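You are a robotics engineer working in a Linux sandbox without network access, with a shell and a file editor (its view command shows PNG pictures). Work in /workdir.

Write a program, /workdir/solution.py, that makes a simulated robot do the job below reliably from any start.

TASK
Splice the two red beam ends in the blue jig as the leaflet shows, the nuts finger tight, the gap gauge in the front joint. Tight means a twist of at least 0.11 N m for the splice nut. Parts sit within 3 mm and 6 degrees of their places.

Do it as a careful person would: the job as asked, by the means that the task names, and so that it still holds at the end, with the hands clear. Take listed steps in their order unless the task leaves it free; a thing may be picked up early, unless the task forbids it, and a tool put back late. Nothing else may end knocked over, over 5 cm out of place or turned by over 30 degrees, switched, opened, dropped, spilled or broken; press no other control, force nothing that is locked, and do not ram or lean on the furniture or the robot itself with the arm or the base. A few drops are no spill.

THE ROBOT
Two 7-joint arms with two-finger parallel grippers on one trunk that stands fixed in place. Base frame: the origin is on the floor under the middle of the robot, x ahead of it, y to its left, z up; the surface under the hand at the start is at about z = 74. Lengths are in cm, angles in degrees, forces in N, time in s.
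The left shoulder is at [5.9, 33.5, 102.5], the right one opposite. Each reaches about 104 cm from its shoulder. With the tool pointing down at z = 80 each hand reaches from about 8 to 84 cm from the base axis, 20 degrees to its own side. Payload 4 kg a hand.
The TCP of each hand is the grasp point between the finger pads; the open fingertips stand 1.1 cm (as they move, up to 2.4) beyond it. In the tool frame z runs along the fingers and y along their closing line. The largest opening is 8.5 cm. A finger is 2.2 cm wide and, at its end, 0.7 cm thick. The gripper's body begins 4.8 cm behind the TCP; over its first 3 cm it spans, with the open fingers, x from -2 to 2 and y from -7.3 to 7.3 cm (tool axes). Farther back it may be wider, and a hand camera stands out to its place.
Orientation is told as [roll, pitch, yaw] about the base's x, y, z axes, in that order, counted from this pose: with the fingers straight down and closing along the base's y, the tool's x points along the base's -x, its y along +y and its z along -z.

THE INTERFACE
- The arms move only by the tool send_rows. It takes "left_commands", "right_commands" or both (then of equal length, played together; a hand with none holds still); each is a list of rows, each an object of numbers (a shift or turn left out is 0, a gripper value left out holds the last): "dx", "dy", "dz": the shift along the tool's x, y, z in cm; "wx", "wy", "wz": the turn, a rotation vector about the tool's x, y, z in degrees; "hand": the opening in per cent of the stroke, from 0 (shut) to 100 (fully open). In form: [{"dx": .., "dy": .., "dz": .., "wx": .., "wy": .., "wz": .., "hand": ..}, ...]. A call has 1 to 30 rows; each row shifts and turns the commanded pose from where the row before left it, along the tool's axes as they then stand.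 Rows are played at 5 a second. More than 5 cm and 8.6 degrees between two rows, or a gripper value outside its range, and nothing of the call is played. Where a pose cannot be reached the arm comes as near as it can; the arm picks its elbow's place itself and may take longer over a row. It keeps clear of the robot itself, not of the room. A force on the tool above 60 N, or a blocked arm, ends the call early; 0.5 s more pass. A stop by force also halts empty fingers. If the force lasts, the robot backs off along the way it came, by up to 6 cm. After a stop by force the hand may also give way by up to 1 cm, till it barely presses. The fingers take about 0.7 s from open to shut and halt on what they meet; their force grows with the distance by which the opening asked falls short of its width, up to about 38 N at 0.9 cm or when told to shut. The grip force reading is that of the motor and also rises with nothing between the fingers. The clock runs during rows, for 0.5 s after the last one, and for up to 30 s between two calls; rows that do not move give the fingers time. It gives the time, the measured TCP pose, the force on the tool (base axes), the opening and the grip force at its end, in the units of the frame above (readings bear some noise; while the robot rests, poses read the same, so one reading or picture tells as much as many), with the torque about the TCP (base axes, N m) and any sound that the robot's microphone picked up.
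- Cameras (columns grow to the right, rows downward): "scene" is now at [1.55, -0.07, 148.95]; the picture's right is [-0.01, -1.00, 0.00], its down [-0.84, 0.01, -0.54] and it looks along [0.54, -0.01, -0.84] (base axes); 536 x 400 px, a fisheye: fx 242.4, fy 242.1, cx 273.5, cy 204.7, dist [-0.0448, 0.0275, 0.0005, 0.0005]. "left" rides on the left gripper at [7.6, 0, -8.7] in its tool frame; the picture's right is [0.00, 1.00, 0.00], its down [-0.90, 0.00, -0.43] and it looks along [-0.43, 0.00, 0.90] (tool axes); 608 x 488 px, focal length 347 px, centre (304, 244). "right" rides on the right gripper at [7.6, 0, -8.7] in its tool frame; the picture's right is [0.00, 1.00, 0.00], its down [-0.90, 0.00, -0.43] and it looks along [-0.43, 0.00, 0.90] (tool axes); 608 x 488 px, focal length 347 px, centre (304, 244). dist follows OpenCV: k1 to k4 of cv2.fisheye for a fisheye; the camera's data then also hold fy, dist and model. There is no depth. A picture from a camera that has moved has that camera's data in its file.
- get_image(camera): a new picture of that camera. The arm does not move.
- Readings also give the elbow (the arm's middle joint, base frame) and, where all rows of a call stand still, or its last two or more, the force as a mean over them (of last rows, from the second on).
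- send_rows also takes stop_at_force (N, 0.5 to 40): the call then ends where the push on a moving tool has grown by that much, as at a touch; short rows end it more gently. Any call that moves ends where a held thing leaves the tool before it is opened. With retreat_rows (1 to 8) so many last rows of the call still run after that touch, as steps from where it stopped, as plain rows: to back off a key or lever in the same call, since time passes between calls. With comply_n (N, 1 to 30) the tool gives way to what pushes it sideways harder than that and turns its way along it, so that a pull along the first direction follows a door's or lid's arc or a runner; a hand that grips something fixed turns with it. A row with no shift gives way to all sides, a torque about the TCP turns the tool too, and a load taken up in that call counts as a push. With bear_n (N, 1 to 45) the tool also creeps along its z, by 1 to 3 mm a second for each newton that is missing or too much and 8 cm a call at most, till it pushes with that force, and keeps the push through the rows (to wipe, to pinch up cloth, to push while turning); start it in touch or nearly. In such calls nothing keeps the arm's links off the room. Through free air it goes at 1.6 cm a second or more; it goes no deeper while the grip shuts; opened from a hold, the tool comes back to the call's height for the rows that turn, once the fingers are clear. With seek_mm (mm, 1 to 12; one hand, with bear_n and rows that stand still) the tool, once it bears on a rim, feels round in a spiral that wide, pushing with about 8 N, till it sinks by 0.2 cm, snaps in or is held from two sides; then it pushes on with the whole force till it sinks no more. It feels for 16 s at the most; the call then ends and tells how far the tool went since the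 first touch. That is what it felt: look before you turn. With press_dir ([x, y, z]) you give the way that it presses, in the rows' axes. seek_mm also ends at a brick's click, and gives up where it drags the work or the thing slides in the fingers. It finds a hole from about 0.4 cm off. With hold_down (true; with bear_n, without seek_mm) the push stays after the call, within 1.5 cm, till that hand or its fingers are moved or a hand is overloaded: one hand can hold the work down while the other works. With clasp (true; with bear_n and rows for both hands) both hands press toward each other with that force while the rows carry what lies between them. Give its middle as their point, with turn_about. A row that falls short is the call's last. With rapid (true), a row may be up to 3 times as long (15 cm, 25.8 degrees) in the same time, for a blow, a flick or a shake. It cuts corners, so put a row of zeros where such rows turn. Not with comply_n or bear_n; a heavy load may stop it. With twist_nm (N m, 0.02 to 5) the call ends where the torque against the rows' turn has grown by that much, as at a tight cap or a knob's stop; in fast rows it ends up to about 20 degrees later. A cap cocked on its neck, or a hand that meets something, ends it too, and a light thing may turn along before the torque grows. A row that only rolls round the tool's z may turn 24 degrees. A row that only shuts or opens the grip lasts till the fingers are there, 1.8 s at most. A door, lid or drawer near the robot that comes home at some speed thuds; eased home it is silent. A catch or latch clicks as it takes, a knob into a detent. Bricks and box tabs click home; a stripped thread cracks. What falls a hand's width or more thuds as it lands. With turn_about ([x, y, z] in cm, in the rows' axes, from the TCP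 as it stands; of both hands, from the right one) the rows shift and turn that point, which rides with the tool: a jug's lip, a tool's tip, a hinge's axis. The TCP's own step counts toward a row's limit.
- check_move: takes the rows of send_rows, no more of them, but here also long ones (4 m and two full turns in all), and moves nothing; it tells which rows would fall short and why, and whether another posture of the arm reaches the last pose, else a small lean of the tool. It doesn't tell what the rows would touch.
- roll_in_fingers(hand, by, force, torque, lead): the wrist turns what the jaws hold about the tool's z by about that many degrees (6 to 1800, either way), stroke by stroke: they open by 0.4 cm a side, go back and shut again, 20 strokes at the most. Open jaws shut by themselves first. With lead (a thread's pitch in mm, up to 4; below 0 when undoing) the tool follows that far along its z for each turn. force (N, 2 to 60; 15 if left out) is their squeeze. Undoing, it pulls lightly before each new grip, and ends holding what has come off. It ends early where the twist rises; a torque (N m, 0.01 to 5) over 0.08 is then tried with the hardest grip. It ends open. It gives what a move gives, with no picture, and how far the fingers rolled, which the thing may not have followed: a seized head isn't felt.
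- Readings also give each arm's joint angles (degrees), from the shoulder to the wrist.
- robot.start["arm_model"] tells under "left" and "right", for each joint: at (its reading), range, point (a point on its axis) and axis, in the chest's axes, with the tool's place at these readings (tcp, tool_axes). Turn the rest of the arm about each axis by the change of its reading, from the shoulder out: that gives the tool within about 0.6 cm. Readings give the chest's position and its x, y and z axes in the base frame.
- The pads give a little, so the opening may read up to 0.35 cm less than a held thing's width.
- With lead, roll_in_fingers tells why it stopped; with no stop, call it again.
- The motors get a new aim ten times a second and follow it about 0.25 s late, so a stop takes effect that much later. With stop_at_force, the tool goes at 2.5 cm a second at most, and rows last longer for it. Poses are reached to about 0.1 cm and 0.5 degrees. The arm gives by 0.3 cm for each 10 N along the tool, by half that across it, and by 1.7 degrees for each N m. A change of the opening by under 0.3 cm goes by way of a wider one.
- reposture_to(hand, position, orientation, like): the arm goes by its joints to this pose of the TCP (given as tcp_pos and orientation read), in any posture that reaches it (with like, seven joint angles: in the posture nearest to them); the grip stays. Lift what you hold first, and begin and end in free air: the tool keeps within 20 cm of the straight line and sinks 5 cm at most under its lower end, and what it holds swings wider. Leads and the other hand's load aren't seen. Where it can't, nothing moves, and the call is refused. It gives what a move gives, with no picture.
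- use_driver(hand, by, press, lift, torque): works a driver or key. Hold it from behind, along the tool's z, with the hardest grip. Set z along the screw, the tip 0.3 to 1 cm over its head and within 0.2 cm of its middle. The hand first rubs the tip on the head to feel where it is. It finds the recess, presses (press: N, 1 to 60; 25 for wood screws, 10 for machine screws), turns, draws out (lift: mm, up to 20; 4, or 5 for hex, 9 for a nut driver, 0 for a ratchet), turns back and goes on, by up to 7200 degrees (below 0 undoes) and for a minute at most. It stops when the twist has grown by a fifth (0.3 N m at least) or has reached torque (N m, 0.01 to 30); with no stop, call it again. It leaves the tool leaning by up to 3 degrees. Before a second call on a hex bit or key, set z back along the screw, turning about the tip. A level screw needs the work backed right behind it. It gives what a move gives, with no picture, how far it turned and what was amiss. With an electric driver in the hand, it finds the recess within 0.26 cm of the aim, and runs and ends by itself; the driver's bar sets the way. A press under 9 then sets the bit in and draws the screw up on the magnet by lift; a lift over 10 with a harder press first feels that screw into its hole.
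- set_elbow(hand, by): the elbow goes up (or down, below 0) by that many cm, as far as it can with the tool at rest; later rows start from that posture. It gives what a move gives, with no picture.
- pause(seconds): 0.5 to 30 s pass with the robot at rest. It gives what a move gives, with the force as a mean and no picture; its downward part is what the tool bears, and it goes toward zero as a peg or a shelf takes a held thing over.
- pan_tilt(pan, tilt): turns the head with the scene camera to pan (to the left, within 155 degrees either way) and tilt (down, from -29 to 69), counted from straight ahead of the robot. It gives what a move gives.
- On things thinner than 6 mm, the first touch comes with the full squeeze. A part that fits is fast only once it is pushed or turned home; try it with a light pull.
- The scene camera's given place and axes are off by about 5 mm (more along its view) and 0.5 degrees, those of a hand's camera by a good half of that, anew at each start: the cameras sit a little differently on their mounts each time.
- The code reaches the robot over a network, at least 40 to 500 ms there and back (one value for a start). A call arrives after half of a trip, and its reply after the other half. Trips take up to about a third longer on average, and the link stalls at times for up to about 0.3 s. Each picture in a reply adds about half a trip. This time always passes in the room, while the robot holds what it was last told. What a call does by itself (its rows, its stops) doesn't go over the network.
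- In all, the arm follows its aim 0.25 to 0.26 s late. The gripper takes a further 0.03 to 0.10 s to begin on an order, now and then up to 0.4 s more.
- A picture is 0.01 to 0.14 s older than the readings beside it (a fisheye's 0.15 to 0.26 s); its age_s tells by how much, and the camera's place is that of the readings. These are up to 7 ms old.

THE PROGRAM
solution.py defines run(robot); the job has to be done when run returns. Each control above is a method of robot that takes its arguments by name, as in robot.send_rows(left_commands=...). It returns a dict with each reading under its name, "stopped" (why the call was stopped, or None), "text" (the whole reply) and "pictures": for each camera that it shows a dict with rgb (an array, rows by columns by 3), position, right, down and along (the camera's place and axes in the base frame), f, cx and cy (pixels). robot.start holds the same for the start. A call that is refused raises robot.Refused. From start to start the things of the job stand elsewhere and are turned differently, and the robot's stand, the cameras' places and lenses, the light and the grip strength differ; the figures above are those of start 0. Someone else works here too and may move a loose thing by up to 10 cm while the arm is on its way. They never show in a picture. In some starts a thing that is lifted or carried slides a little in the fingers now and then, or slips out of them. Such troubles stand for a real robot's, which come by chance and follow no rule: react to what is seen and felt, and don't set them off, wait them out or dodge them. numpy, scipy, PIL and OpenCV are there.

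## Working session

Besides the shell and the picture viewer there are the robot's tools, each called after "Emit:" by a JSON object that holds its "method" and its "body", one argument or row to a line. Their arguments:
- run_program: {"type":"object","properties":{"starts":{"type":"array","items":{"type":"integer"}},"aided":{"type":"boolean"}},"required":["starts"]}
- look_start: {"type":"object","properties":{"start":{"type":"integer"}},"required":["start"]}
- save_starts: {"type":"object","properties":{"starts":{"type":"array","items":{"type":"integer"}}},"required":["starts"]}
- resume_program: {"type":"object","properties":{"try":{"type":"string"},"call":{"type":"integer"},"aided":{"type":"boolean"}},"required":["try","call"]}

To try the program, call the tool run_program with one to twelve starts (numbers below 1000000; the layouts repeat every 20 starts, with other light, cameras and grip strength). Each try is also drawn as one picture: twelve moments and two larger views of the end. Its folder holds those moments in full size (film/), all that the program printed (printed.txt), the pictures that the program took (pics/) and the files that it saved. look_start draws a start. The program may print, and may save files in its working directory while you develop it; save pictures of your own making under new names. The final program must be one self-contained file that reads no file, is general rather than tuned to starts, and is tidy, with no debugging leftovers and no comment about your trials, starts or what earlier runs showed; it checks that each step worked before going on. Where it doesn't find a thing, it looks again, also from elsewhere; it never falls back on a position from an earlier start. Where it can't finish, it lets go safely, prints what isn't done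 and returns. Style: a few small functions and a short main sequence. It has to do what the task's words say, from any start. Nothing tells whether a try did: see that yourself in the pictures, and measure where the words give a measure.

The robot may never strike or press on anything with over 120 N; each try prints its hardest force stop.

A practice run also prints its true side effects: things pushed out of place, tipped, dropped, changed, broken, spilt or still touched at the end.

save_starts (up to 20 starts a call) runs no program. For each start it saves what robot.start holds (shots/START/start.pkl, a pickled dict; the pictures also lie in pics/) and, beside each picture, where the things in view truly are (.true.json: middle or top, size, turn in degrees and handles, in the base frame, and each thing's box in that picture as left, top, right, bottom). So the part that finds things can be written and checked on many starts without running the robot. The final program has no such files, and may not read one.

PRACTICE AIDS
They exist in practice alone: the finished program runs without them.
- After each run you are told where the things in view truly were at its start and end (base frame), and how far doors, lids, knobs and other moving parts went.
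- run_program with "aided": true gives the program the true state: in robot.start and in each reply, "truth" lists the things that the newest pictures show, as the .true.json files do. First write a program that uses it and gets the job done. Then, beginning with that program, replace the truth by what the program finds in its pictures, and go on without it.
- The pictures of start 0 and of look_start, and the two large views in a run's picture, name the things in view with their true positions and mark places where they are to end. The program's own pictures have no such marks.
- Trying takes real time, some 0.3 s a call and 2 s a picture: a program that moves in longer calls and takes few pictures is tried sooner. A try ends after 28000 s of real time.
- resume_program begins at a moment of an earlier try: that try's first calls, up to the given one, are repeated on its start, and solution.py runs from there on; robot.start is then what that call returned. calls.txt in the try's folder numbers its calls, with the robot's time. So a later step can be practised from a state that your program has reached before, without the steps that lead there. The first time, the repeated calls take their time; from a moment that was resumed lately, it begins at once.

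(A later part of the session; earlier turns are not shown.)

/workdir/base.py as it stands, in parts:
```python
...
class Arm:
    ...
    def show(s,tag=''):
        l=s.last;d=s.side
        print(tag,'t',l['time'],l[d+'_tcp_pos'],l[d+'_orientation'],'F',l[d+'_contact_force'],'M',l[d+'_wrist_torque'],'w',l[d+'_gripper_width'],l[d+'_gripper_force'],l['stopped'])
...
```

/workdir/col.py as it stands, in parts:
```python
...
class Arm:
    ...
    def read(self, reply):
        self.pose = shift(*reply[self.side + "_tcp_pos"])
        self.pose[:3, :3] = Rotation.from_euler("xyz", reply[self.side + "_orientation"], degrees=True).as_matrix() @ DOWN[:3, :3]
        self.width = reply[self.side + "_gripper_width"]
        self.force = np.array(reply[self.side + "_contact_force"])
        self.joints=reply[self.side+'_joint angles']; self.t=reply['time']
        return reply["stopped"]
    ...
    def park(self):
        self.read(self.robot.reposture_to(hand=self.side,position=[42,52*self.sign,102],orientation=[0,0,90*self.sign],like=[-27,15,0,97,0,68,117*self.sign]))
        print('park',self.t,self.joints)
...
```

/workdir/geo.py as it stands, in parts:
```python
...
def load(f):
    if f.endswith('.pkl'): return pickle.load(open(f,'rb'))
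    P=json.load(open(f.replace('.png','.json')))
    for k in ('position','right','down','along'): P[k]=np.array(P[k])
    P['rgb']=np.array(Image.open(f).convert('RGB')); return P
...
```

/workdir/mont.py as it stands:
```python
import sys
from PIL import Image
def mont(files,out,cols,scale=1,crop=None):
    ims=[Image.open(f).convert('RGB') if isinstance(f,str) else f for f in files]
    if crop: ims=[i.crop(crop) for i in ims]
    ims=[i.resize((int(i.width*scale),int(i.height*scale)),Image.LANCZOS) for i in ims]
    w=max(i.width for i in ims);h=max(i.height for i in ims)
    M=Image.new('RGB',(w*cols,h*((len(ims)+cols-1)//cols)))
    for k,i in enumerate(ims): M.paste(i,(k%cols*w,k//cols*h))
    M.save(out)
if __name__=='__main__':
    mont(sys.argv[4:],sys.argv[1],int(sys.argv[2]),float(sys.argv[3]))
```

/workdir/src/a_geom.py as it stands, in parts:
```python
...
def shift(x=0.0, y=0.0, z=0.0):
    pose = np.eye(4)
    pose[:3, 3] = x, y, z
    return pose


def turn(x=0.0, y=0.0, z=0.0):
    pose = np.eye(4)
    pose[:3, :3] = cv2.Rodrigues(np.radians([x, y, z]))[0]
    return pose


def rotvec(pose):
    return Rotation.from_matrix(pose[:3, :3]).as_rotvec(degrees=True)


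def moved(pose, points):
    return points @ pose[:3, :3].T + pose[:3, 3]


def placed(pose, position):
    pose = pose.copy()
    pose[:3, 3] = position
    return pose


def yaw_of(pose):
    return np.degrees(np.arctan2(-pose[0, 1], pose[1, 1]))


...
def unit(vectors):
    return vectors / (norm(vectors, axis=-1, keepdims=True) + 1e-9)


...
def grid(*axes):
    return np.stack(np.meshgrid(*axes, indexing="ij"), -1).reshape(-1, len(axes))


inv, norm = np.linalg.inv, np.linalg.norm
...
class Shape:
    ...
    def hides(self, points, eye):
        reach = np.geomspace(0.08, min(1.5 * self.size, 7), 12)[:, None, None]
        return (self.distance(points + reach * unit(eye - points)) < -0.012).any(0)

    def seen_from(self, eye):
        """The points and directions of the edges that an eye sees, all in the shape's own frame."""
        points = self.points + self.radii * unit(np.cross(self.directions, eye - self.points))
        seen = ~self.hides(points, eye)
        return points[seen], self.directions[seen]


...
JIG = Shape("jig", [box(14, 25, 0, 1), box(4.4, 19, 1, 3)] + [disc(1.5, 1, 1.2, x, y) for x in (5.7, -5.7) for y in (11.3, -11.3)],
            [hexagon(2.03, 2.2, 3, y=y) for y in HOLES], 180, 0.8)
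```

View /workdir/tmp/a.png

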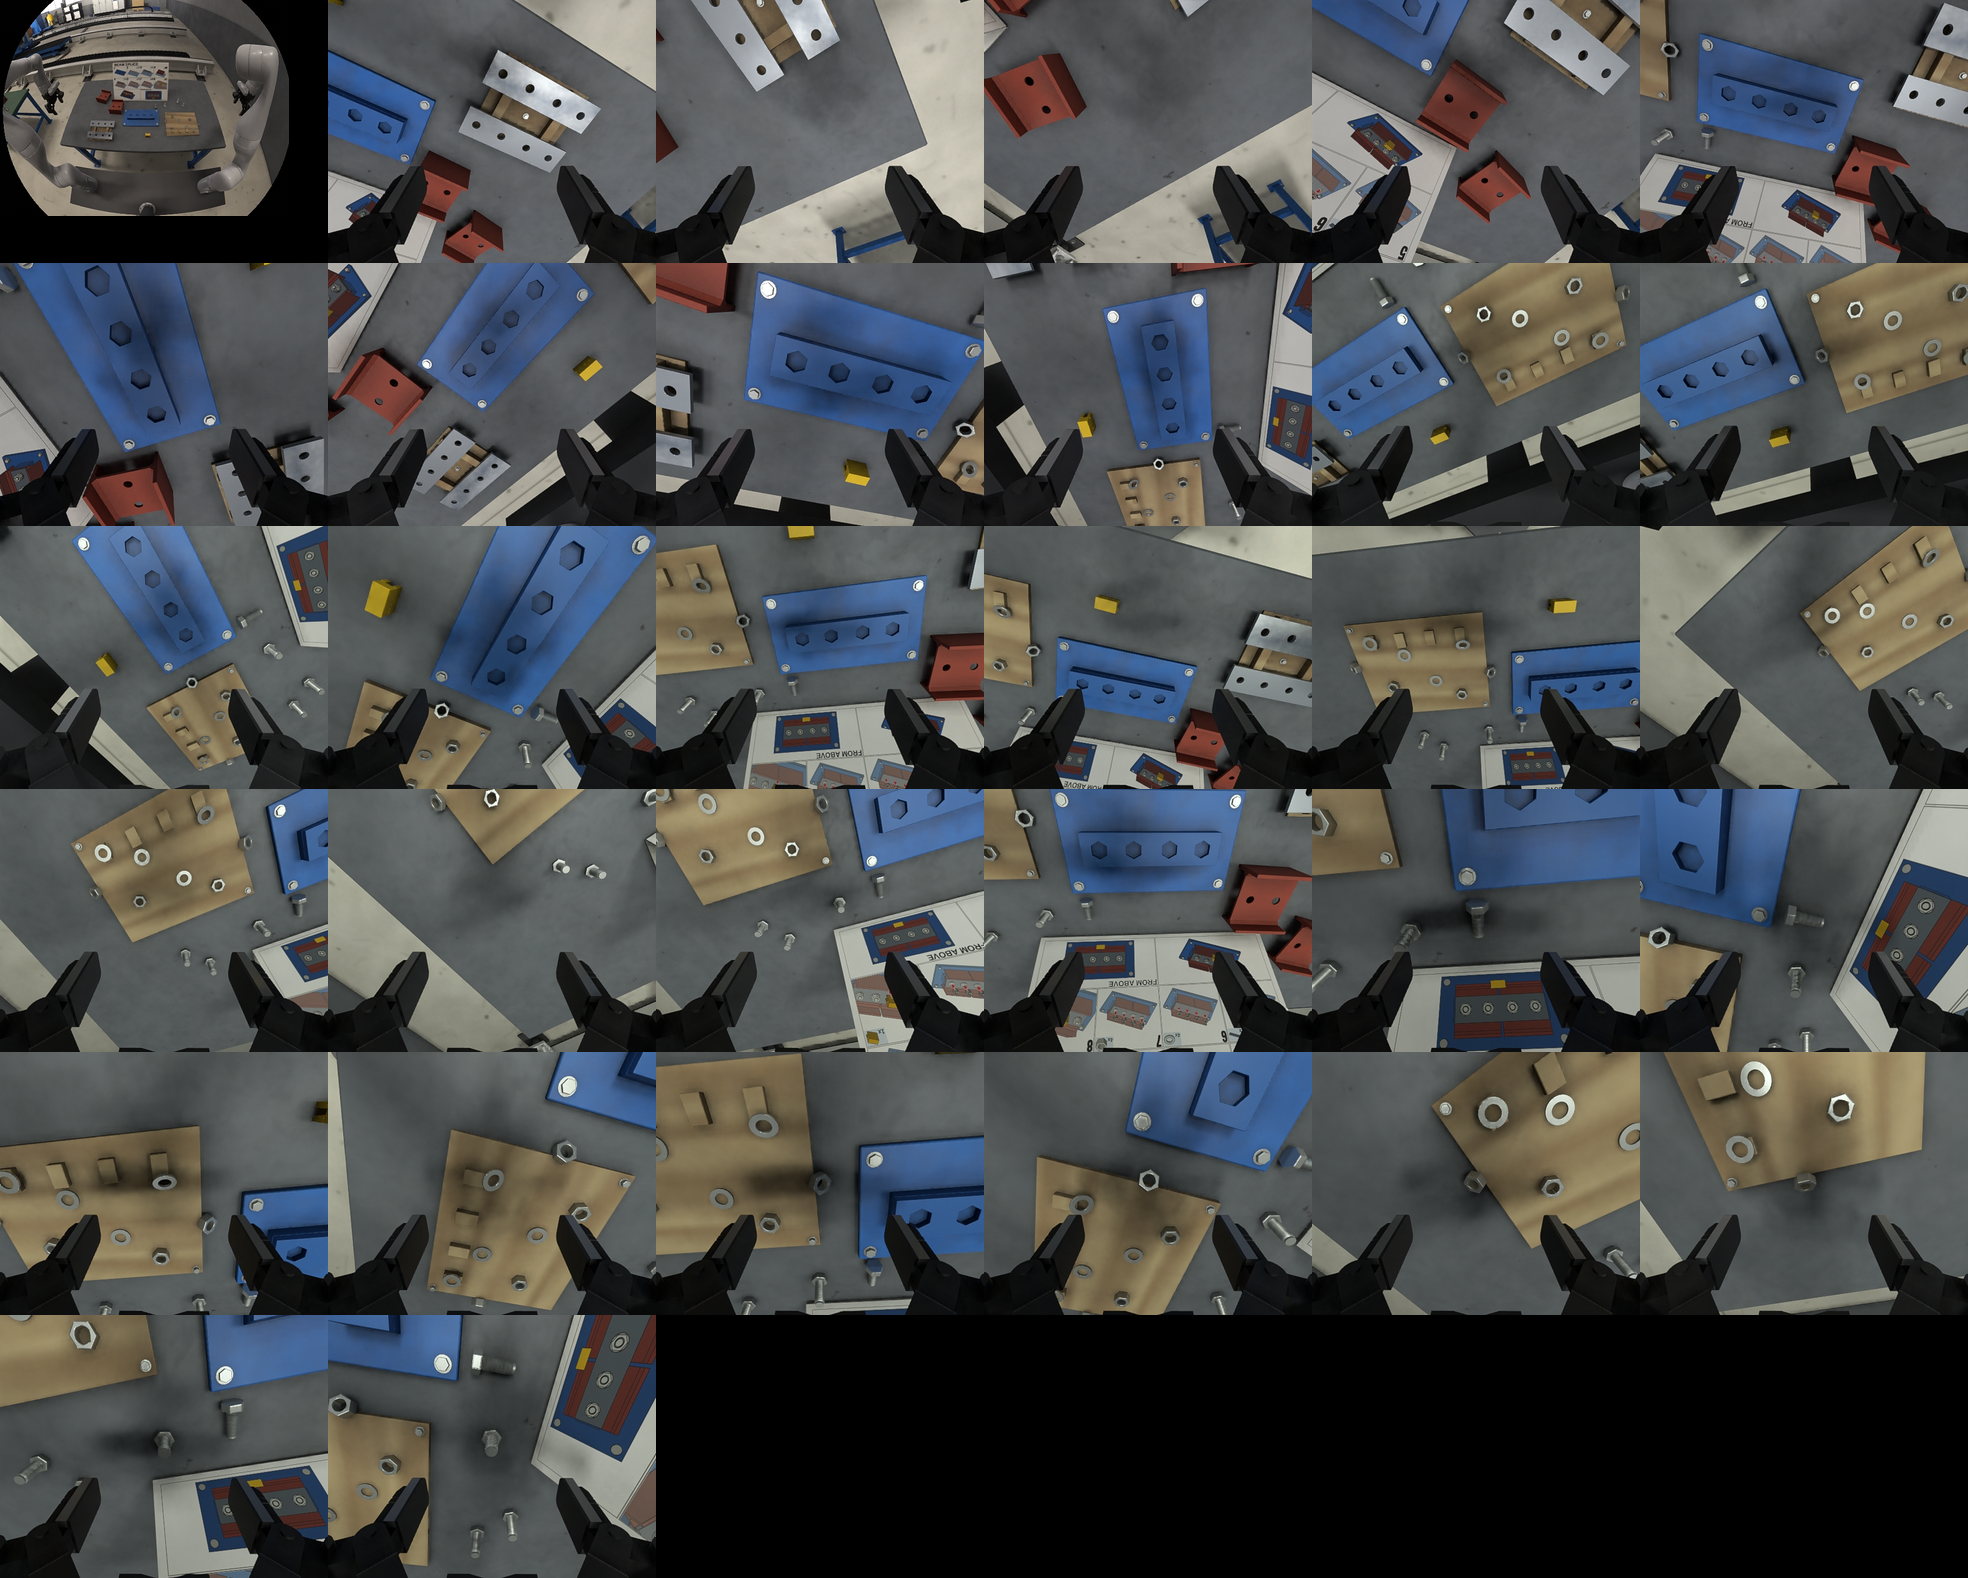

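```bash
cd /workdir; sed -i 's/68,117\*self.sign\]/68,117]/' col.py; cat src/a_geom.py col.py > solution.py
```

```text
(no output)
```

Emit:
{"method": "run_program", "body": {
  "starts": [1,4,8,12,13,16,18,19],
  "aided": true
}}

```text
start 1: the program ran to its end; ended at 104 s after 60 calls; force stops 0; side effects: none; picture: runs/007_start1/film.png
truly, at the start (base frame, cm): splice washer middle [45.3, -26.0, 75.5], turned -90.0 degrees; splice bolt middle [67.9, -5.2, 75.9], turned 47.0 degrees; splice washer middle [50.0, -25.3, 74.9], turned -78.0 degrees; splice bolt middle [59.3, -26.5, 76.7], turned 49.0 degrees; splice washer middle [49.1, -38.1, 74.9], turned -74.0 degrees; splice bolt middle [63.5, -25.0, 75.9], turned 89.0 degrees; splice washer middle [43.7, -41.0, 75.7], turned -90.0 degrees; cover plate middle [39.0, 22.0, 76.3], turned -90.0 degrees; beam end middle [68.3, 33.2, 76.7], turned 163.0 degrees; cover plate middle [48.0, 22.0, 76.3], turned -90.0 degrees; beam end middle [61.9, 11.2, 76.7], turned 59.0 degrees; gap gauge middle [37.8, -10.7, 75.4], turned -64.0 degrees; splice nut middle [54.4, -26.2, 75.3], turned -100.0 degrees; splice nut middle [49.7, -29.7, 75.3], turned -65.0 degrees; splice nut middle [53.5, -38.0, 75.3], turned -67.0 degrees; splice nut middle [49.8, -52.0, 74.5], turned -41.0 degrees
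truly, at the end (base frame, cm): splice bolt middle [36.3, 6.9, 75.9], turned -129.0 degrees; splice washer middle [45.3, -26.0, 75.5], turned -90.0 degrees; splice bolt middle [67.9, -5.2, 75.9], turned 47.0 degrees; splice washer middle [50.0, -25.3, 74.9], turned -78.0 degrees; splice bolt middle [59.3, -26.5, 76.7], turned 49.0 degrees; splice washer middle [49.1, -38.1, 74.9], turned -74.0 degrees; splice bolt middle [63.5, -25.0, 75.9], turned 89.0 degrees; cover plate middle [39.0, 22.0, 76.3], turned -90.0 degrees; beam end middle [68.3, 33.2, 76.7], turned 163.0 degrees; cover plate middle [48.0, 22.0, 76.3], turned -90.0 degrees; beam end middle [61.9, 11.2, 76.7], turned 59.0 degrees; gap gauge middle [37.8, -10.7, 75.4], turned -64.0 degrees; splice nut middle [54.4, -26.2, 75.3], turned -100.0 degrees; splice nut middle [49.7, -29.7, 75.3], turned -65.0 degrees; splice nut middle [53.5, -38.0, 75.3], turned -67.0 degrees; leaflet middle [84.8, -9.2, 87.3], turned -100.0 degrees

start 4: the program ran to its end; ended at 93 s after 60 calls; force stops 0; side effects: none; picture: runs/007_start4/film.png
truly, at the start (base frame, cm): splice washer middle [38.7, -31.0, 75.7], turned -90.0 degrees; splice bolt middle [33.0, -13.6, 75.9], turned 46.0 degrees; splice washer middle [38.7, -36.0, 75.7], turned -90.0 degrees; splice bolt middle [38.7, -16.7, 74.8], turned 92.0 degrees; splice washer middle [44.3, -31.8, 74.9], turned -83.0 degrees; splice bolt middle [36.3, -22.8, 75.9], turned -72.0 degrees; splice washer middle [38.7, -46.1, 75.7], turned -93.0 degrees; cover plate middle [34.0, 17.0, 76.3], turned -90.0 degrees; beam end middle [49.6, 38.3, 76.7], turned 130.0 degrees; cover plate middle [43.0, 17.0, 76.3], turned -90.0 degrees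; beam end middle [59.1, 10.9, 76.7], turned -87.0 degrees; gap gauge middle [50.6, 6.8, 75.4], turned -86.0 degrees; splice nut middle [48.3, -25.6, 74.5], turned 88.0 degrees; splice nut middle [50.5, -31.8, 75.3], turned 120.0 degrees; splice nut middle [46.6, -41.7, 75.3], turned -32.0 degrees; splice nut middle [43.2, -36.4, 75.3], turned -92.0 degrees
truly, at the end (base frame, cm): splice bolt middle [31.4, 2.5, 75.9], turned 142.0 degrees; splice washer middle [38.7, -31.0, 75.7], turned -90.0 degrees; splice bolt middle [33.0, -13.6, 75.9], turned 46.0 degrees; splice washer middle [38.7, -36.0, 75.7], turned -90.0 degrees; splice bolt middle [38.7, -16.7, 74.8], turned 92.0 degrees; splice washer middle [44.3, -31.8, 74.9], turned -83.0 degrees; splice bolt middle [36.3, -22.8, 75.9], turned -72.0 degrees; cover plate middle [34.0, 17.0, 76.3], turned -90.0 degrees; beam end middle [49.6, 38.3, 76.7], turned 130.0 degrees; cover plate middle [43.0, 17.0, 76.3], turned -90.0 degrees; beam end middle [59.1, 10.9, 76.7], turned -87.0 degrees; gap gauge middle [50.6, 6.8, 75.4], turned -86.0 degrees; splice nut middle [48.3, -25.6, 74.5], turned 88.0 degrees; splice nut middle [50.5, -31.8, 75.3], turned 120.0 degrees; splice nut middle [46.6, -41.7, 75.3], turned -32.0 degrees; splice nut middle [43.2, -36.4, 75.3], turned -92.0 degrees

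start 8: the program ran to its end; ended at 103 s after 60 calls; force stops 0; side effects: none; picture: runs/007_start8/film.png
truly, at the start (base frame, cm): splice bolt middle [51.9, -17.1, 76.7], turned -21.0 degrees; splice washer middle [38.7, -21.0, 75.7], turned -90.0 degrees; splice bolt middle [31.5, -29.6, 74.8], turned -100.0 degrees; splice washer middle [38.7, -26.0, 75.7], turned -90.0 degrees; splice bolt middle [39.0, -4.8, 74.8], turned -85.0 degrees; splice washer middle [49.5, -36.1, 74.9], turned -113.0 degrees; splice bolt middle [50.6, -22.9, 76.7], turned -52.0 degrees; splice washer middle [49.1, -28.3, 74.9], turned -89.0 degrees; cover plate middle [34.0, 27.0, 76.3], turned -90.0 degrees; beam end middle [69.9, 36.3, 76.7], turned -82.0 degrees; cover plate middle [43.0, 27.0, 76.3], turned -90.0 degrees; beam end middle [54.6, 21.6, 76.7], turned -73.0 degrees; gap gauge middle [32.7, 13.2, 75.4], turned -92.0 degrees; splice nut middle [45.5, -21.5, 75.3], turned -109.0 degrees; splice nut middle [43.0, -26.7, 75.3], turned 128.0 degrees; splice nut middle [45.0, -31.9, 75.3], turned -78.0 degrees
truly, at the end (base frame, cm): splice bolt middle [51.9, -17.1, 76.7], turned -21.0 degrees; splice washer middle [38.7, -21.0, 75.7], turned -90.0 degrees; splice bolt middle [31.5, -29.6, 74.8], turned -100.0 degrees; splice washer middle [38.7, -26.0, 75.7], turned -90.0 degrees; splice bolt middle [39.0, -4.8, 74.8], turned -85.0 degrees; splice washer middle [49.5, -36.1, 74.9], turned -113.0 degrees; splice bolt middle [50.6, -22.9, 76.7], turned -52.0 degrees; splice washer middle [49.1, -28.3, 74.9], turned -89.0 degrees; cover plate middle [34.0, 27.0, 76.3], turned -90.0 degrees; beam end middle [69.9, 36.3, 76.7], turned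 -82.0 degrees; cover plate middle [43.0, 27.0, 76.3], turned -90.0 degrees; beam end middle [54.6, 21.6, 76.7], turned -73.0 degrees; gap gauge middle [32.7, 13.2, 75.4], turned -92.0 degrees; splice nut middle [45.5, -21.5, 75.3], turned -109.0 degrees; splice nut middle [43.0, -26.7, 75.3], turned 128.0 degrees; splice nut middle [45.0, -31.9, 75.3], turned -78.0 degrees

start 12: the program ran to its end; ended at 81 s after 52 calls; force stops 0; side effects: none; picture: runs/007_start12/film.png
truly, at the start (base frame, cm): splice bolt middle [56.7, -41.7, 75.9], turned -78.0 degrees; splice washer middle [53.7, -16.0, 75.7], turned -90.0 degrees; splice bolt middle [82.0, 0.7, 75.9], turned -97.0 degrees; splice washer middle [59.5, -14.8, 74.9], turned -90.0 degrees; splice bolt middle [53.2, 9.0, 75.9], turned -31.0 degrees; splice washer middle [53.7, -26.0, 75.7], turned -90.0 degrees; splice bolt middle [75.0, -9.2, 75.9], turned -115.0 degrees; splice washer middle [53.7, -31.0, 75.7], turned -90.0 degrees; cover plate middle [49.0, 32.0, 76.3], turned -90.0 degrees; beam end middle [69.3, 47.4, 76.7], turned -75.0 degrees; cover plate middle [58.0, 32.0, 76.3], turned -90.0 degrees; beam end middle [75.3, 29.5, 76.7], turned 86.0 degrees; gap gauge middle [48.5, 1.5, 75.4], turned -38.0 degrees; splice nut middle [65.8, -15.9, 75.3], turned 18.0 degrees; splice nut middle [58.6, -20.3, 75.3], turned -59.0 degrees; splice nut middle [64.2, -25.5, 75.3], turned -75.0 degrees
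truly, at the end (base frame, cm): splice bolt middle [56.7, -41.7, 75.9], turned -78.0 degrees; splice washer middle [53.7, -16.0, 75.7], turned -90.0 degrees; splice bolt middle [82.0, 0.7, 75.9], turned -97.0 degrees; splice washer middle [59.5, -14.8, 74.9], turned -90.0 degrees; splice bolt middle [53.2, 9.0, 75.9], turned -31.0 degrees; splice washer middle [53.7, -26.0, 75.7], turned -90.0 degrees; splice washer middle [53.7, -31.0, 75.7], turned -90.0 degrees; cover plate middle [49.0, 32.0, 76.3], turned -90.0 degrees; beam end middle [69.3, 47.4, 76.7], turned -75.0 degrees; cover plate middle [58.0, 32.0, 76.3], turned -90.0 degrees; beam end middle [75.3, 29.5, 76.7], turned 86.0 degrees; gap gauge middle [48.5, 1.5, 75.4], turned -38.0 degrees; splice nut middle [65.8, -15.9, 75.3], turned 18.0 degrees; splice nut middle [58.6, -20.3, 75.3], turned -59.0 degrees; splice nut middle [64.2, -25.5, 75.3], turned -75.0 degrees; splice nut middle [59.6, -29.3, 75.3], turned -26.0 degrees

start 13: the program ran to its end; ended at 93 s after 60 calls; force stops 0; side effects: none; picture: runs/007_start13/film.png
truly, at the start (base frame, cm): splice bolt middle [31.6, 11.2, 75.9], turned -58.0 degrees; splice washer middle [41.8, -16.0, 74.9], turned -88.0 degrees; splice bolt middle [63.0, -25.9, 75.9], turned 8.0 degrees; splice washer middle [43.3, -27.0, 74.9], turned -100.0 degrees; splice bolt middle [60.7, 1.1, 74.8], turned 95.0 degrees; splice washer middle [38.7, -26.0, 75.7], turned -90.0 degrees; splice bolt middle [59.3, -4.1, 75.9], turned -75.0 degrees; splice washer middle [38.8, -31.0, 75.7], turned -90.0 degrees; cover plate middle [34.0, 32.0, 76.3], turned -90.0 degrees; beam end middle [48.5, 50.6, 76.7], turned -28.0 degrees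; cover plate middle [43.0, 32.0, 76.3], turned -90.0 degrees; beam end middle [55.9, 27.1, 76.7], turned -83.0 degrees; gap gauge middle [35.7, 3.6, 75.4], turned -54.0 degrees; splice nut middle [50.9, -19.9, 75.3], turned -75.0 degrees; splice nut middle [50.2, -26.4, 75.3], turned -111.0 degrees; splice nut middle [44.7, -20.7, 75.3], turned -54.0 degrees
truly, at the end (base frame, cm): splice bolt middle [31.6, 11.2, 75.9], turned -58.0 degrees; splice washer middle [41.8, -16.0, 74.9], turned -88.0 degrees; splice washer middle [43.3, -27.0, 74.9], turned -100.0 degrees; splice bolt middle [60.7, 1.1, 74.8], turned 95.0 degrees; splice washer middle [38.7, -26.0, 75.7], turned -90.0 degrees; splice bolt middle [59.3, -4.1, 75.9], turned -75.0 degrees; cover plate middle [34.0, 32.0, 76.3], turned -90.0 degrees; beam end middle [48.5, 50.6, 76.7], turned -28.0 degrees; cover plate middle [43.0, 32.0, 76.3], turned -90.0 degrees; beam end middle [55.9, 27.1, 76.7], turned -83.0 degrees; gap gauge middle [35.7, 3.6, 75.4], turned -54.0 degrees; splice nut middle [50.9, -19.9, 75.3], turned -75.0 degrees; splice nut middle [50.2, -26.4, 75.3], turned -111.0 degrees; splice nut middle [44.7, -20.7, 75.3], turned -54.0 degrees; leaflet middle [75.3, 13.3, 87.3], turned -91.0 degrees

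start 16: the program ran to its end; ended at 89 s after 52 calls; force stops 0; side effects: none; picture: runs/007_start16/film.png
truly, at the start (base frame, cm): splice bolt middle [45.7, -37.2, 75.9], turned -64.0 degrees; splice washer middle [53.7, -16.0, 75.7], turned -90.0 degrees; splice bolt middle [50.2, 13.7, 75.9], turned 109.0 degrees; splice washer middle [54.6, -21.0, 75.7], turned -97.0 degrees; splice bolt middle [71.3, -1.2, 76.9], turned 79.0 degrees; splice washer middle [63.8, -21.8, 74.9], turned -56.0 degrees; splice bolt middle [44.6, -9.0, 75.9], turned -139.0 degrees; splice washer middle [53.7, -31.0, 75.7], turned -90.0 degrees; cover plate middle [50.6, 32.0, 76.3], turned -89.0 degrees; beam end middle [74.8, 42.1, 76.7], turned -114.0 degrees; cover plate middle [58.0, 32.0, 76.3], turned -90.0 degrees; beam end middle [74.1, 27.3, 76.7], turned -58.0 degrees; gap gauge middle [50.5, 5.8, 75.4], turned -26.0 degrees; splice nut middle [59.3, -2.8, 75.5], turned 172.0 degrees; splice nut middle [58.6, -15.4, 75.3], turned 127.0 degrees; splice nut middle [58.7, -23.6, 75.3], turned -105.0 degrees
truly, at the end (base frame, cm): splice bolt middle [45.7, -37.2, 75.9], turned -64.0 degrees; splice washer middle [53.7, -16.0, 75.7], turned -90.0 degrees; splice bolt middle [50.2, 13.7, 75.9], turned 109.0 degrees; splice washer middle [54.6, -21.0, 75.7], turned -97.0 degrees; splice bolt middle [71.3, -1.2, 76.9], turned 79.0 degrees; splice washer middle [63.8, -21.8, 74.9], turned -56.0 degrees; splice washer middle [53.7, -31.0, 75.7], turned -90.0 degrees; cover plate middle [50.6, 32.0, 76.3], turned -89.0 degrees; beam end middle [74.8, 42.1, 76.7], turned -114.0 degrees; cover plate middle [58.0, 32.0, 76.3], turned -90.0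 degrees; beam end middle [74.1, 27.3, 76.7], turned -58.0 degrees; gap gauge middle [50.5, 5.8, 75.4], turned -26.0 degrees; splice nut middle [59.3, -2.8, 75.5], turned 172.0 degrees; splice nut middle [58.6, -15.4, 75.3], turned 127.0 degrees; splice nut middle [58.7, -23.6, 75.3], turned -105.0 degrees; splice nut middle [63.1, -27.0, 75.3], turned -85.0 degrees

start 18: the program ran to its end; ended at 86 s after 56 calls; force stops 0; side effects: none; picture: runs/007_start18/film.png
truly, at the start (base frame, cm): splice bolt middle [73.5, 2.0, 75.9], turned -36.0 degrees; splice washer middle [48.7, -11.0, 75.7], turned -90.0 degrees; splice bolt middle [39.1, -16.6, 75.9], turned -15.0 degrees; splice washer middle [48.7, -16.0, 75.7], turned -90.0 degrees; splice bolt middle [73.2, -8.5, 75.9], turned -126.0 degrees; splice washer middle [49.3, -21.2, 75.7], turned -92.0 degrees; splice bolt middle [60.5, -16.8, 76.7], turned -25.0 degrees; splice washer middle [50.6, -26.0, 75.4], turned -90.0 degrees; cover plate middle [44.0, 37.0, 76.3], turned -90.0 degrees; beam end middle [66.2, 49.9, 76.7], turned -128.0 degrees; cover plate middle [53.0, 37.0, 76.3], turned -90.0 degrees; beam end middle [63.3, 30.4, 76.7], turned -110.0 degrees; gap gauge middle [40.7, 10.9, 75.4], turned 90.0 degrees; splice nut middle [59.1, -9.6, 75.3], turned -91.0 degrees; splice nut middle [55.8, -13.4, 75.3], turned -80.0 degrees; splice nut middle [55.5, -19.3, 75.3], turned 44.0 degrees
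truly, at the end (base frame, cm): splice bolt middle [73.5, 2.0, 75.9], turned -36.0 degrees; splice washer middle [48.7, -11.0, 75.7], turned -90.0 degrees; splice bolt middle [39.1, -16.6, 75.9], turned -15.0 degrees; splice washer middle [48.7, -16.0, 75.7], turned -90.0 degrees; splice bolt middle [73.2, -8.5, 75.9], turned -126.0 degrees; splice washer middle [49.3, -21.2, 75.7], turned -92.0 degrees; splice bolt middle [60.5, -16.8, 76.7], turned -25.0 degrees; splice washer middle [50.6, -26.0, 75.4], turned -90.0 degrees; cover plate middle [44.0, 37.0, 76.3], turned -90.0 degrees; beam end middle [66.2, 49.9, 76.7], turned -128.0 degrees; cover plate middle [53.0, 37.0, 76.3], turned -90.0 degrees; beam end middle [63.3, 30.4, 76.7], turned -110.0 degrees; gap gauge middle [40.7, 10.9, 75.4], turned 90.0 degrees; splice nut middle [59.1, -9.6, 75.3], turned -91.0 degrees; splice nut middle [55.8, -13.4, 75.3], turned -80.0 degrees; splice nut middle [55.5, -19.3, 75.3], turned 44.0 degrees

start 19: the program ran to its end; ended at 109 s after 52 calls; force stops 0; side effects: none; picture: runs/007_start19/film.png
truly, at the start (base frame, cm): splice bolt middle [46.0, -44.7, 75.9], turned -87.0 degrees; splice washer middle [53.7, -31.0, 75.7], turned -90.0 degrees; splice bolt middle [47.7, -22.5, 75.9], turned 27.0 degrees; splice washer middle [53.7, -36.0, 75.7], turned -90.0 degrees; splice bolt middle [58.3, -27.2, 76.7], turned 139.0 degrees; splice washer middle [61.2, -46.1, 74.9], turned -92.0 degrees; splice bolt middle [68.8, -37.9, 76.7], turned 84.0 degrees; splice washer middle [54.6, -46.0, 75.7], turned -94.0 degrees; cover plate middle [49.0, 17.0, 76.3], turned -90.0 degrees; beam end middle [62.8, 35.7, 76.7], turned -138.0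 degrees; cover plate middle [58.0, 17.0, 76.3], turned -90.0 degrees; beam end middle [75.6, 20.2, 76.7], turned 109.0 degrees; gap gauge middle [46.8, -16.3, 75.4], turned -26.0 degrees; splice nut middle [63.8, -33.8, 75.3], turned -71.0 degrees; splice nut middle [63.6, -38.6, 75.3], turned 79.0 degrees; splice nut middle [57.8, -40.0, 75.3], turned -37.0 degrees
truly, at the end (base frame, cm): splice bolt middle [46.0, -44.7, 75.9], turned -87.0 degrees; splice washer middle [53.7, -31.0, 75.7], turned -90.0 degrees; splice bolt middle [47.7, -22.5, 75.9], turned 27.0 degrees; splice washer middle [53.7, -36.0, 75.7], turned -90.0 degrees; splice bolt middle [58.3, -27.2, 76.7], turned 139.0 degrees; splice washer middle [61.2, -46.1, 74.9], turned -92.0 degrees; splice bolt middle [68.8, -37.9, 76.7], turned 84.0 degrees; splice washer middle [54.6, -46.0, 75.7], turned -94.0 degrees; cover plate middle [49.0, 17.0, 76.3], turned -90.0 degrees; beam end middle [62.8, 35.7, 76.7], turned -138.0 degrees; cover plate middle [58.0, 17.0, 76.3], turned -90.0 degrees; beam end middle [75.6, 20.2, 76.7], turned 109.0 degrees; gap gauge middle [46.8, -16.3, 75.4], turned -26.0 degrees; splice nut middle [63.8, -33.8, 75.3], turned -71.0 degrees; splice nut middle [63.6, -38.6, 75.3], turned 79.0 degrees; splice nut middle [57.8, -40.0, 75.3], turned -37.0 degrees
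```

```bash
cd /workdir; grep real runs/007*/printed.txt; grep -h 'right\|park' runs/007_start12/printed.txt | cut -c1-150; grep -h "err [1-9]\|no view\|STOP" runs/007*/printed.txt
```

```text
runs/007_start1/printed.txt:real 83.19780611991882 1797946890.0708733
runs/007_start12/printed.txt:real 66.82933855056763 1797946923.5167136
runs/007_start13/printed.txt:real 77.24694752693176 1797946891.4506054
runs/007_start16/printed.txt:real 70.81478118896484 1797946890.9487715
runs/007_start18/printed.txt:real 68.24099922180176 1797946924.5392704
runs/007_start19/printed.txt:real 75.61709237098694 1797946926.5263324
runs/007_start4/printed.txt:real 78.49540686607361 1797946890.1001155
runs/007_start8/printed.txt:real 78.0845410823822 1797946923.9743462
park 2.3 [-29.4, 15.1, -1.8, 93.8, 0.6, 71.1, 117.5]
park 6.6 [-29.5, 15.1, -1.7, 93.7, 0.2, 71.1, 117.8]
park 43.4 [-27.0, 15.1, 1.5, 93.8, -0.6, 71.2, 118.4]
right 49.0 [63.  1. 94.] 103 err 0.37 0.5 [ 70.  89. 108.] [37.0, 56.6, 22.2, 36.6, -18.1, 89.2, -100.9]
right 52.0 [63.  1. 87.] 168 err 0.16 0.3 [68. 78. 43.] [33.9, 58.2, 9.8, 44.3, -8.7, 78.0, -39.0]
right 55.0 [63.  1. 96.] -127 err 0.23 0.5 [ 71.  93. -22.] [30.3, 55.2, -1.6, 33.7, 1.5, 90.6, 21.5]
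right 57.9 [63.  1. 87.] -67 err 0.19 0.4 [ 68.  78. -82.] [26.6, 59.1, -12.4, 43.7, 10.7, 78.2, 78.1]
right 60.4 [63.  1. 96.] -12 err 0.12 0.4 [  71.   93. -137.] [25.7, 57.6, -21.6, 31.6, 18.3, 92.6, 130.8]
right 62.2 [52.  7. 96.] 6 err 0.16 0.3 [  66.   81. -145.] [31.0, 47.6, -24.8, 53.3, 18.1, 82.3, 135.5]
right 64.4 [ 52. -13.  96.] -11 err 0.32 0.2 [  56.   68. -145.] [8.8, 32.2, -23.9, 81.2, 13.2, 69.2, 134.7]
right 66.6 [ 52. -35.  96.] -37 err 0.32 0.4 [  52.   64. -145.] [-13.1, 26.3, -15.4, 90.6, 7.4, 64.4, 138.7]
right 68.6 [ 62. -25.  96.] -27 err 0.22 0.4 [  62.   75. -145.] [-0.7, 39.7, -17.6, 67.1, 11.9, 74.7, 137.2]
right 70.4 [ 72. -37.  96.] -38 err 0.32 0.1 [  71.   92. -145.] [-7.1, 56.9, -13.8, 31.1, 11.5, 92.7, 141.9]
right 72.6 [ 69.  -15.8  95.8] -19 err 0.29 0.3 [  66.   72. -145.] [8.6, 47.0, -16.9, 53.9, 13.6, 72.7, 138.0]
right 74.6 [65.8  1.9 95.1] -3 err 0.27 0.4 [  65.   61. -145.] [21.5, 47.4, -20.3, 56.1, 17.6, 62.9, 135.7]
right 78.0 [ 56.7 -41.7  83.9] -39 err 0.44 0.2 [  53.   51. -150.] [-17.3, 41.5, -12.3, 88.3, 10.2, 51.3, 142.3]
right 81.2 [ 56.7 -41.7  83.9] -109 err 0.21 0.3 [ 53.  51. -80.] [-6.2, 39.8, 6.6, 89.4, -5.7, 51.1, 85.7]
```

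```bash
cd /workdir; cat > src/b_vision.py <<'E'


# ---------------------------------------------------------------- the hand's own shape

def finger_reach(width):
    """How far the fingertips stand beyond the TCP at an opening."""
    return float(np.interp(width, [0, 1.3, 2.45, 3.2, 4.1, 5.05, 6, 7.2, 8.5],
                           [2.4, 2.43, 2.4, 2.33, 2.23, 2.09, 1.88, 1.56, 1.09]))


def finger_points(width, side):
    """Points on the skin of one finger and its links, in the tool frame."""
    ups = np.array([0, 0.4, 0.8, 1.2, 1.6, 2.2, 2.9, 3.6, 4.4, 5.4, 6.5])
    thick = np.interp(ups, [0, 1.6, 2.2, 3.6, 4.4, 6.5], [0.72, 0.75, 1.2, 1.5, 2.7, 3.3])
    half = np.interp(ups, [3.6, 4.4, 6.5], [1.1, 1.5, 2.0])
    return np.array([[x * h, side * (width / 2 + y * t), finger_reach(width) - up]
                     for up, t, h in zip(ups, thick, half) for x, y in grid([-1, -0.5, 0, 0.5, 1], [0, 0.5, 1])])


HAND_BODY = np.vstack([
    grid([-2, 0, 2], np.linspace(-7, 7, 9), [-4.8, -7.8]),
    grid([-4.6, 0, 4.6], [-4.6, 0, 4.6], [-9, -13, -18, -24, -31]),
    grid([8.5], [-4.6, 0, 4.6], [-13, -18]),
    moved(shift(7.6, 0, -8.7) @ turn(y=-25.5), grid([-2.3, 0, 2.3], [-2.3, 0, 2.3], [0.2, -2.8])),
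])


# ---------------------------------------------------------------- pictures

def lookup(image, pixels, order=cv2.INTER_LINEAR):
    return cv2.remap(image, pixels.astype(np.float32), None, order)


class View:
    """A picture of a hand camera, with its edges worked out and the fingers masked."""

    def __init__(self, picture, mount, tool, width):
        self.rgb, self.focus = picture["rgb"], picture["f"]
        self.centre = np.array([picture["cx"], picture["cy"]]) - 0.5
        self.told = np.eye(4)
        self.told[:3] = np.column_stack([picture[key] for key in ("right", "down", "along", "position")])
        self.pose = self.told @ mount
        free = np.ones(self.rgb.shape[:2], np.float32)
        free[-40:] = 0
        for side in (1, -1):
            for section in np.lib.stride_tricks.sliding_window_view(finger_points(width, side), (30, 3))[::15, 0]:
                cv2.fillConvexPoly(free, cv2.convexHull(self.project(moved(tool, section)).astype(np.int32)), 0)
        self.free = cv2.erode(free, np.ones((9, 9)), borderValue=0)
        smooth = cv2.GaussianBlur(np.sqrt(self.rgb.astype(np.float32) + 8) * 20, (0, 0), 0.8)
        self.gx, self.gy = cv2.Scharr(smooth, -1, 1, 0) / 32, cv2.Scharr(smooth, -1, 0, 1) / 32
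        doubled = np.dstack([(self.gx ** 2 - self.gy ** 2).sum(2), (2 * self.gx * self.gy).sum(2)])
        power = norm(doubled, axis=2)
        floor = max(10 * np.median(power[self.free > 0]), 14)
        self.lines = doubled * (self.free / (power + floor + 0.7 * cv2.GaussianBlur(power, (0, 0), 1.5)))[..., None]
        self.blurs = {0: self.lines}

    def project(self, points):
        local = (points - self.pose[:3, 3]) @ self.pose[:3, :3]
        return self.centre + self.focus * local[..., :2] / np.maximum(local[..., 2:], 0.1)

    def shows(self, points):
        return lookup(self.free, self.project(points).reshape(1, -1, 2))[0] > 0.99

    def field(self, blur):
        """Edge directions as doubled angles, so that dark-to-bright equals bright-to-dark."""
        if blur not in self.blurs:
            self.blurs[blur] = cv2.GaussianBlur(self.lines, (0, 0), blur)
        return self.blurs[blur]

    def outline(self, shape, pose, others=()):
        """The shape's visible edge points in its own frame, with their normals in the picture."""
        eye = self.pose[:3, 3]
        points, directions = shape.seen_from(moved(inv(pose), eye))
        for other in others:
            seen = ~other.shape.hides(moved(inv(other.pose) @ pose, points), moved(inv(other.pose), eye))
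            points, directions = points[seen], directions[seen]
        along = self.project(moved(pose, points + 0.01 * directions)) - self.project(moved(pose, points))
        long = norm(along, axis=1) > 0.003 * self.focus / norm(eye - pose[:3, 3])
        return points[long], unit(along[long])[:, ::-1] * [1, -1]

    def nearest_edges(self, shape, pose, reach, others=()):
        """Edge points of the shape, the picture's edges within reach pixels of them, and the normals."""
        points, normals = self.outline(shape, pose, others)
        if not len(points):
            return points, normals, normals
        pixels, steps = self.project(moved(pose, points)), np.arange(-reach - 0.5, reach + 0.6, 0.5)
        across = pixels[:, None] + steps[:, None] * normals[:, None]
        gx, gy = lookup(self.gx, across, cv2.INTER_CUBIC), lookup(self.gy, across, cv2.INTER_CUBIC)
        slope = norm(gx * normals[:, None, :1] + gy * normals[:, None, 1:], axis=2)
        aligned = (slope ** 2 > 0.75 * (gx ** 2 + gy ** 2).sum(2))[:, 1:-1]
        before, at, after = slope[:, :-2], slope[:, 1:-1], slope[:, 2:]
        merit = (aligned & (at >= before) & (at > after) & (at > 2.5)) * at / (at + 10) * np.exp(-(steps[1:-1] / reach) ** 2)
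        offsets = steps[1:-1] + 0.25 * (before - after) / np.minimum(before - 2 * at + after, -1e-6)
        found = pixels + np.take_along_axis(offsets, merit.argmax(1)[:, None], 1) * normals
        good = (merit.max(1) > 0) & self.shows(moved(pose, points))
        return points[good], found[good], normals[good]


# ---------------------------------------------------------------- fitting shapes to pictures

class Thing:
    def __init__(self, shape, pose, score=1.0):
        self.shape, self.pose, self.score = shape, pose, score

    def distance(self, points):
        return self.shape.distance(moved(inv(self.pose), points))


def agreement(shape, pose, views, offsets=np.zeros((1, 3)), blur=0, others=()):
    """For each offset of the pose, the share of the shape's edges that the pictures show."""
    total, weight, full = 0.0, 0.0, 1.0
    for view in views:
        points, normals = view.outline(shape, pose, others)
        if len(points):
            thin = len(points) // 70 + 1 if blur else 1
            pixels = view.project(moved(pose, points[::thin]) + offsets[:, None])
            nx, ny = normals[::thin].T
            field = lookup(view.field(blur), pixels)
            total = total + field[..., 0] @ (nx * nx - ny * ny) + field[..., 1] @ (2 * nx * ny)
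            weight = weight + lookup(view.free, pixels).sum(1)
            full = max(full, len(nx))
    return total / np.maximum(weight, full) + np.zeros(len(offsets))


def solve(errors, count, scale, stiffness):
    """A few robust Gauss-Newton steps from zero; stiffness holds back what the errors leave open."""
    start = errors(np.zeros(count))
    slopes = np.column_stack([(errors(step) - start) / 1e-3 for step in np.eye(count) * 1e-3])
    change = np.zeros(count)
    for _ in range(5):
        weighted = slopes.T / (1 + ((start + slopes @ change) / scale) ** 2)
        change = -np.linalg.solve(weighted @ slopes + np.diag(stiffness), weighted @ start)
    return change


def nudged(pose, change):
    return placed(turn(*change[3:6]) @ pose, pose[:3, 3] + change[:3])


def misfit(views, pose, edges):
    return np.concatenate([((view.project(moved(pose, points)) - found) * normals).sum(1)
                           for view, (points, found, normals) in zip(views, edges)])


FREE = np.array([20, 20, 20, 0.03, 0.03, 0.03])
LEVEL = np.array([20, 20, 1e12, 1e12, 1e12, 0.03])


def fit(shape, pose, views, stiffness=FREE, reaches=(5, 4, 3, 2, 2), others=()):
    """The pose drawn onto the pictures' edges."""
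    for reach in reaches:
        edges = [view.nearest_edges(shape, pose, reach, others) for view in views]
        pose = nudged(pose, solve(lambda c: misfit(views, nudged(pose, c), edges), 6, reach / 4, stiffness))
    return Thing(shape, pose, float(agreement(shape, pose, views, others=others)[0]))


def search(shape, poses, views, offsets, blur, keep=1, others=()):
    """The best few of the poses, each at the best of the offsets."""
    found = []
    for pose in poses:
        scores = agreement(shape, pose, views, offsets, blur, others)
        found.append((scores.max(), shift(*offsets[scores.argmax()]) @ pose))
    return [pose for _, pose in sorted(found, key=lambda item: -item[0])[:keep]]


def around(reach, step, heights=(0,)):
    steps = np.arange(-reach, reach + step / 2, step)
    return grid(steps, steps, heights)


def best(things):
    return max(things, key=lambda thing: thing.score, default=None)


def fit_mount(views, jig):
    """The camera's true seat on the hand and the jig's pose, from pictures taken from all sides."""
    mount = np.eye(4)

    def seat(change):
        for view in views:
            view.pose = view.told @ nudged(mount, change)
        return nudged(mount, change)

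    def errors(change):
        seat(change[6:])
        return misfit(views, nudged(jig, change), edges)

    edges = []
    for view in views:
        own = search(JIG, [jig @ turn(z=yaw) for yaw in (-1.5, 0, 1.5)], [view], around(1.5, 0.15), 1.5)[0]
        edges.append(view.nearest_edges(JIG, fit(JIG, own, [view], FREE * 300).pose, 2))
    for reach in (4, 3, 2, 2, 2):
        change = solve(errors, 12, 3 if reach == 4 else reach / 5, np.r_[LEVEL, FREE])
        jig, mount = nudged(jig, change), seat(change[6:])
        edges = [view.nearest_edges(JIG, jig, reach) for view in views]
    return mount, Thing(JIG, jig, float(agreement(JIG, jig, views)[0]))
E
cat > off.py <<'E'
import glob,pickle,time,sys
for f in ('a_geom','b_vision','c_find'):
    try: exec(open(f'src/{f}.py').read())
    except FileNotFoundError: pass
from mont import *
np.set_printoptions(suppress=True,precision=2,linewidth=200)
def data(s,verbose=False):
    d=pickle.load(open(glob.glob(f'runs/00[67]_start{s}/data.pkl')[0],'rb')); M={}
    for side in ('left','right'):
        V=[View(P,np.eye(4),P['tool'],8.5) for P in d['D'] if P['side']==side and P['tag']=='cal']
        t=time.time();M[side],jig=fit_mount(V,shift(*d['J']))
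        if verbose: print(s,side,M[side][:3,3],rotvec(M[side]),jig.pose[:3,3],'%.2f %.2f'%(yaw_of(jig.pose),jig.score),'%.1fs'%(time.time()-t))
    d['jig']=jig; d['V']=[]
    for P in d['D'][1:]:
        v=View(P,M[P['side']],P['tool'],8.5); v.tag=P['tag']; v.side=P['side']; d['V'].append(v)
    return d
def draw(v,things,sc=3,crop=None,mask=False,gamma=1):
    im=cv2.resize((255*(v.rgb/255)**gamma).astype('uint8'),None,fx=sc,fy=sc,interpolation=cv2.INTER_CUBIC)
    if mask: cv2.drawContours(im,[c*sc for c in cv2.findContours(v.free.astype('uint8'),cv2.RETR_LIST,cv2.CHAIN_APPROX_SIMPLE)[0]],-1,(255,0,255),1)
    for t in things:
        p,n=v.outline(t.shape,t.pose)
        for u in v.project(moved(t.pose,p)): cv2.circle(im,tuple(np.round((u+.5)*sc-.5).astype(int)),1,(0,255,0),-1)
    im=Image.fromarray(im)
    if crop:
        c=v.project(things[0].pose[:3,3])*sc; im=im.crop((int(c[0])-crop*sc,int(c[1])-crop*sc,int(c[0])+crop*sc,int(c[1])+crop*sc))
    return im
STARTS=[1,3,4,8,12,13,15,16,17,18,19]
E
cat > t1.py <<'E'
from off import *
ims=[]
for s in STARTS:
    d=data(s,True)
    if s in (4,):
        G=moved(d['jig'].pose,grid(np.arange(35,-30,-1/14),np.arange(65,-65,-1/14),[0.8])).reshape(65*14,130*14,3)
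        acc=0;w=0
        for v in d['V']:
            if v.tag=='survey':
                uv=v.project(G); k=(lookup(v.free,uv)/norm(G-v.pose[:3,3],axis=2)**30)[...,None]; acc=acc+k*lookup(v.rgb,uv); w=w+k
        im=(acc/(w+1e-99)).astype('uint8')
        im[::70]=im[::70]//2+[0,100,0]; im[:,::70]=im[:,::70]//2+[0,100,0]
        v=[v for v in d['V'] if v.tag=='cal'][7]
        M=Image.new('RGB',(1820,910+976)); M.paste(Image.fromarray(im)); M.paste(draw(v,[d['jig']],2,mask=True,gamma=.6),(0,910)); M.paste(draw(v,[Thing(JIG,d['jig'].pose)],5,crop=100).crop((0,0,600,976)),(1216,910)); M.save('tmp/a.png')
E
python3 t1.py
```

```text
1 left [ 0.01 -0.21 -0.51] [ 0.53 -0.48  0.51] [55.08 -5.07 74.  ] -0.55 0.57 0.2s
1 right [ 0.06 -0.1  -0.75] [ 0.03 -0.03 -0.02] [55.  -5.1 74. ] 0.22 0.57 0.2s
3 left [ 0.38 -0.14 -0.1 ] [ 0.18 -1.1   2.31] [54.89  4.93 74.  ] -2.55 0.56 0.2s
3 right [-0.01 -0.09 -0.35] [ 0.1  -0.11 -0.24] [55.07  4.94 74.  ] 0.08 0.56 0.2s
4 left [-0.07  0.28 -1.13] [-0.2  -1.74  3.68] [ 49.69 -10.13  74.  ] -4.16 0.54 0.2s
4 right [ 0.39 -0.02 -0.07] [-0.08 -1.29  3.05] [ 50.29 -10.19  74.  ] -3.55 0.55 0.2s
8 left [0.08 0.23 0.1 ] [-0.35 -0.51  0.85] [49.96  0.01 74.  ] -1.15 0.56 0.2s
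8 right [-0.1  -0.09  0.16] [-0.04  0.41 -0.68] [50.13 -0.02 74.  ] 0.27 0.56 0.2s
12 left [-0.32  0.14 -0.32] [ 0.07  0.97 -1.78] [65.18  5.2  74.  ] 2.03 0.57 0.2s
12 right [-0.63  0.31 -0.66] [ 0.04  0.35 -0.23] [65.09  5.02 74.  ] 0.57 0.56 0.2s
13 left [ 0.54  0.03 -0.6 ] [-0.09 -2.23  4.46] [49.61  4.9  74.  ] -5.01 0.57 0.2s
13 right [-0.7   0.41  0.14] [ 0.13  2.08 -4.48] [49.74  5.16 74.  ] 5.00 0.57 0.2s
15 left [-0.01  0.2  -0.12] [ 0.19 -0.23  0.04] [ 65.06 -10.12  74.  ] -0.03 0.56 0.2s
15 right [0.13 0.19 0.53] [-0.1   0.1   0.24] [ 64.94 -10.05  74.  ] -0.17 0.56 0.2s
16 left [ 0.47  0.01 -0.26] [-0.16 -1.45  1.96] [64.74  4.89 74.  ] -2.56 0.56 0.2s
16 right [ 0.09 -0.1  -0.42] [ 0.27 -0.68  1.5 ] [65.13  5.01 74.  ] -1.59 0.55 0.2s
17 left [-0.08  0.25 -0.2 ] [-0.14  0.21 -0.04] [54.93 -0.13 74.  ] -0.21 0.57 0.2s
17 right [ 0.23 -0.01 -0.26] [ 0.06  0.18 -0.28] [54.94  0.12 74.  ] -0.05 0.57 0.2s
18 left [-0.96 -0.05  0.  ] [ 0.06  2.54 -5.42] [60.43 10.09 74.  ] 6.01 0.56 0.2s
18 right [ 0.52  0.23 -0.17] [ 0.21 -1.67  3.3 ] [60.16  9.87 74.  ] -3.53 0.56 0.2s
19 left [ 0.15  0.01 -0.46] [-0.01 -0.2   0.59] [ 64.89 -10.16  74.  ] -0.83 0.57 0.2s
19 right [-0.57 -0.02 -0.1 ] [ 0.04  0.92 -1.92] [64.79 -9.89 74.  ] 1.79 0.57 0.2s
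```

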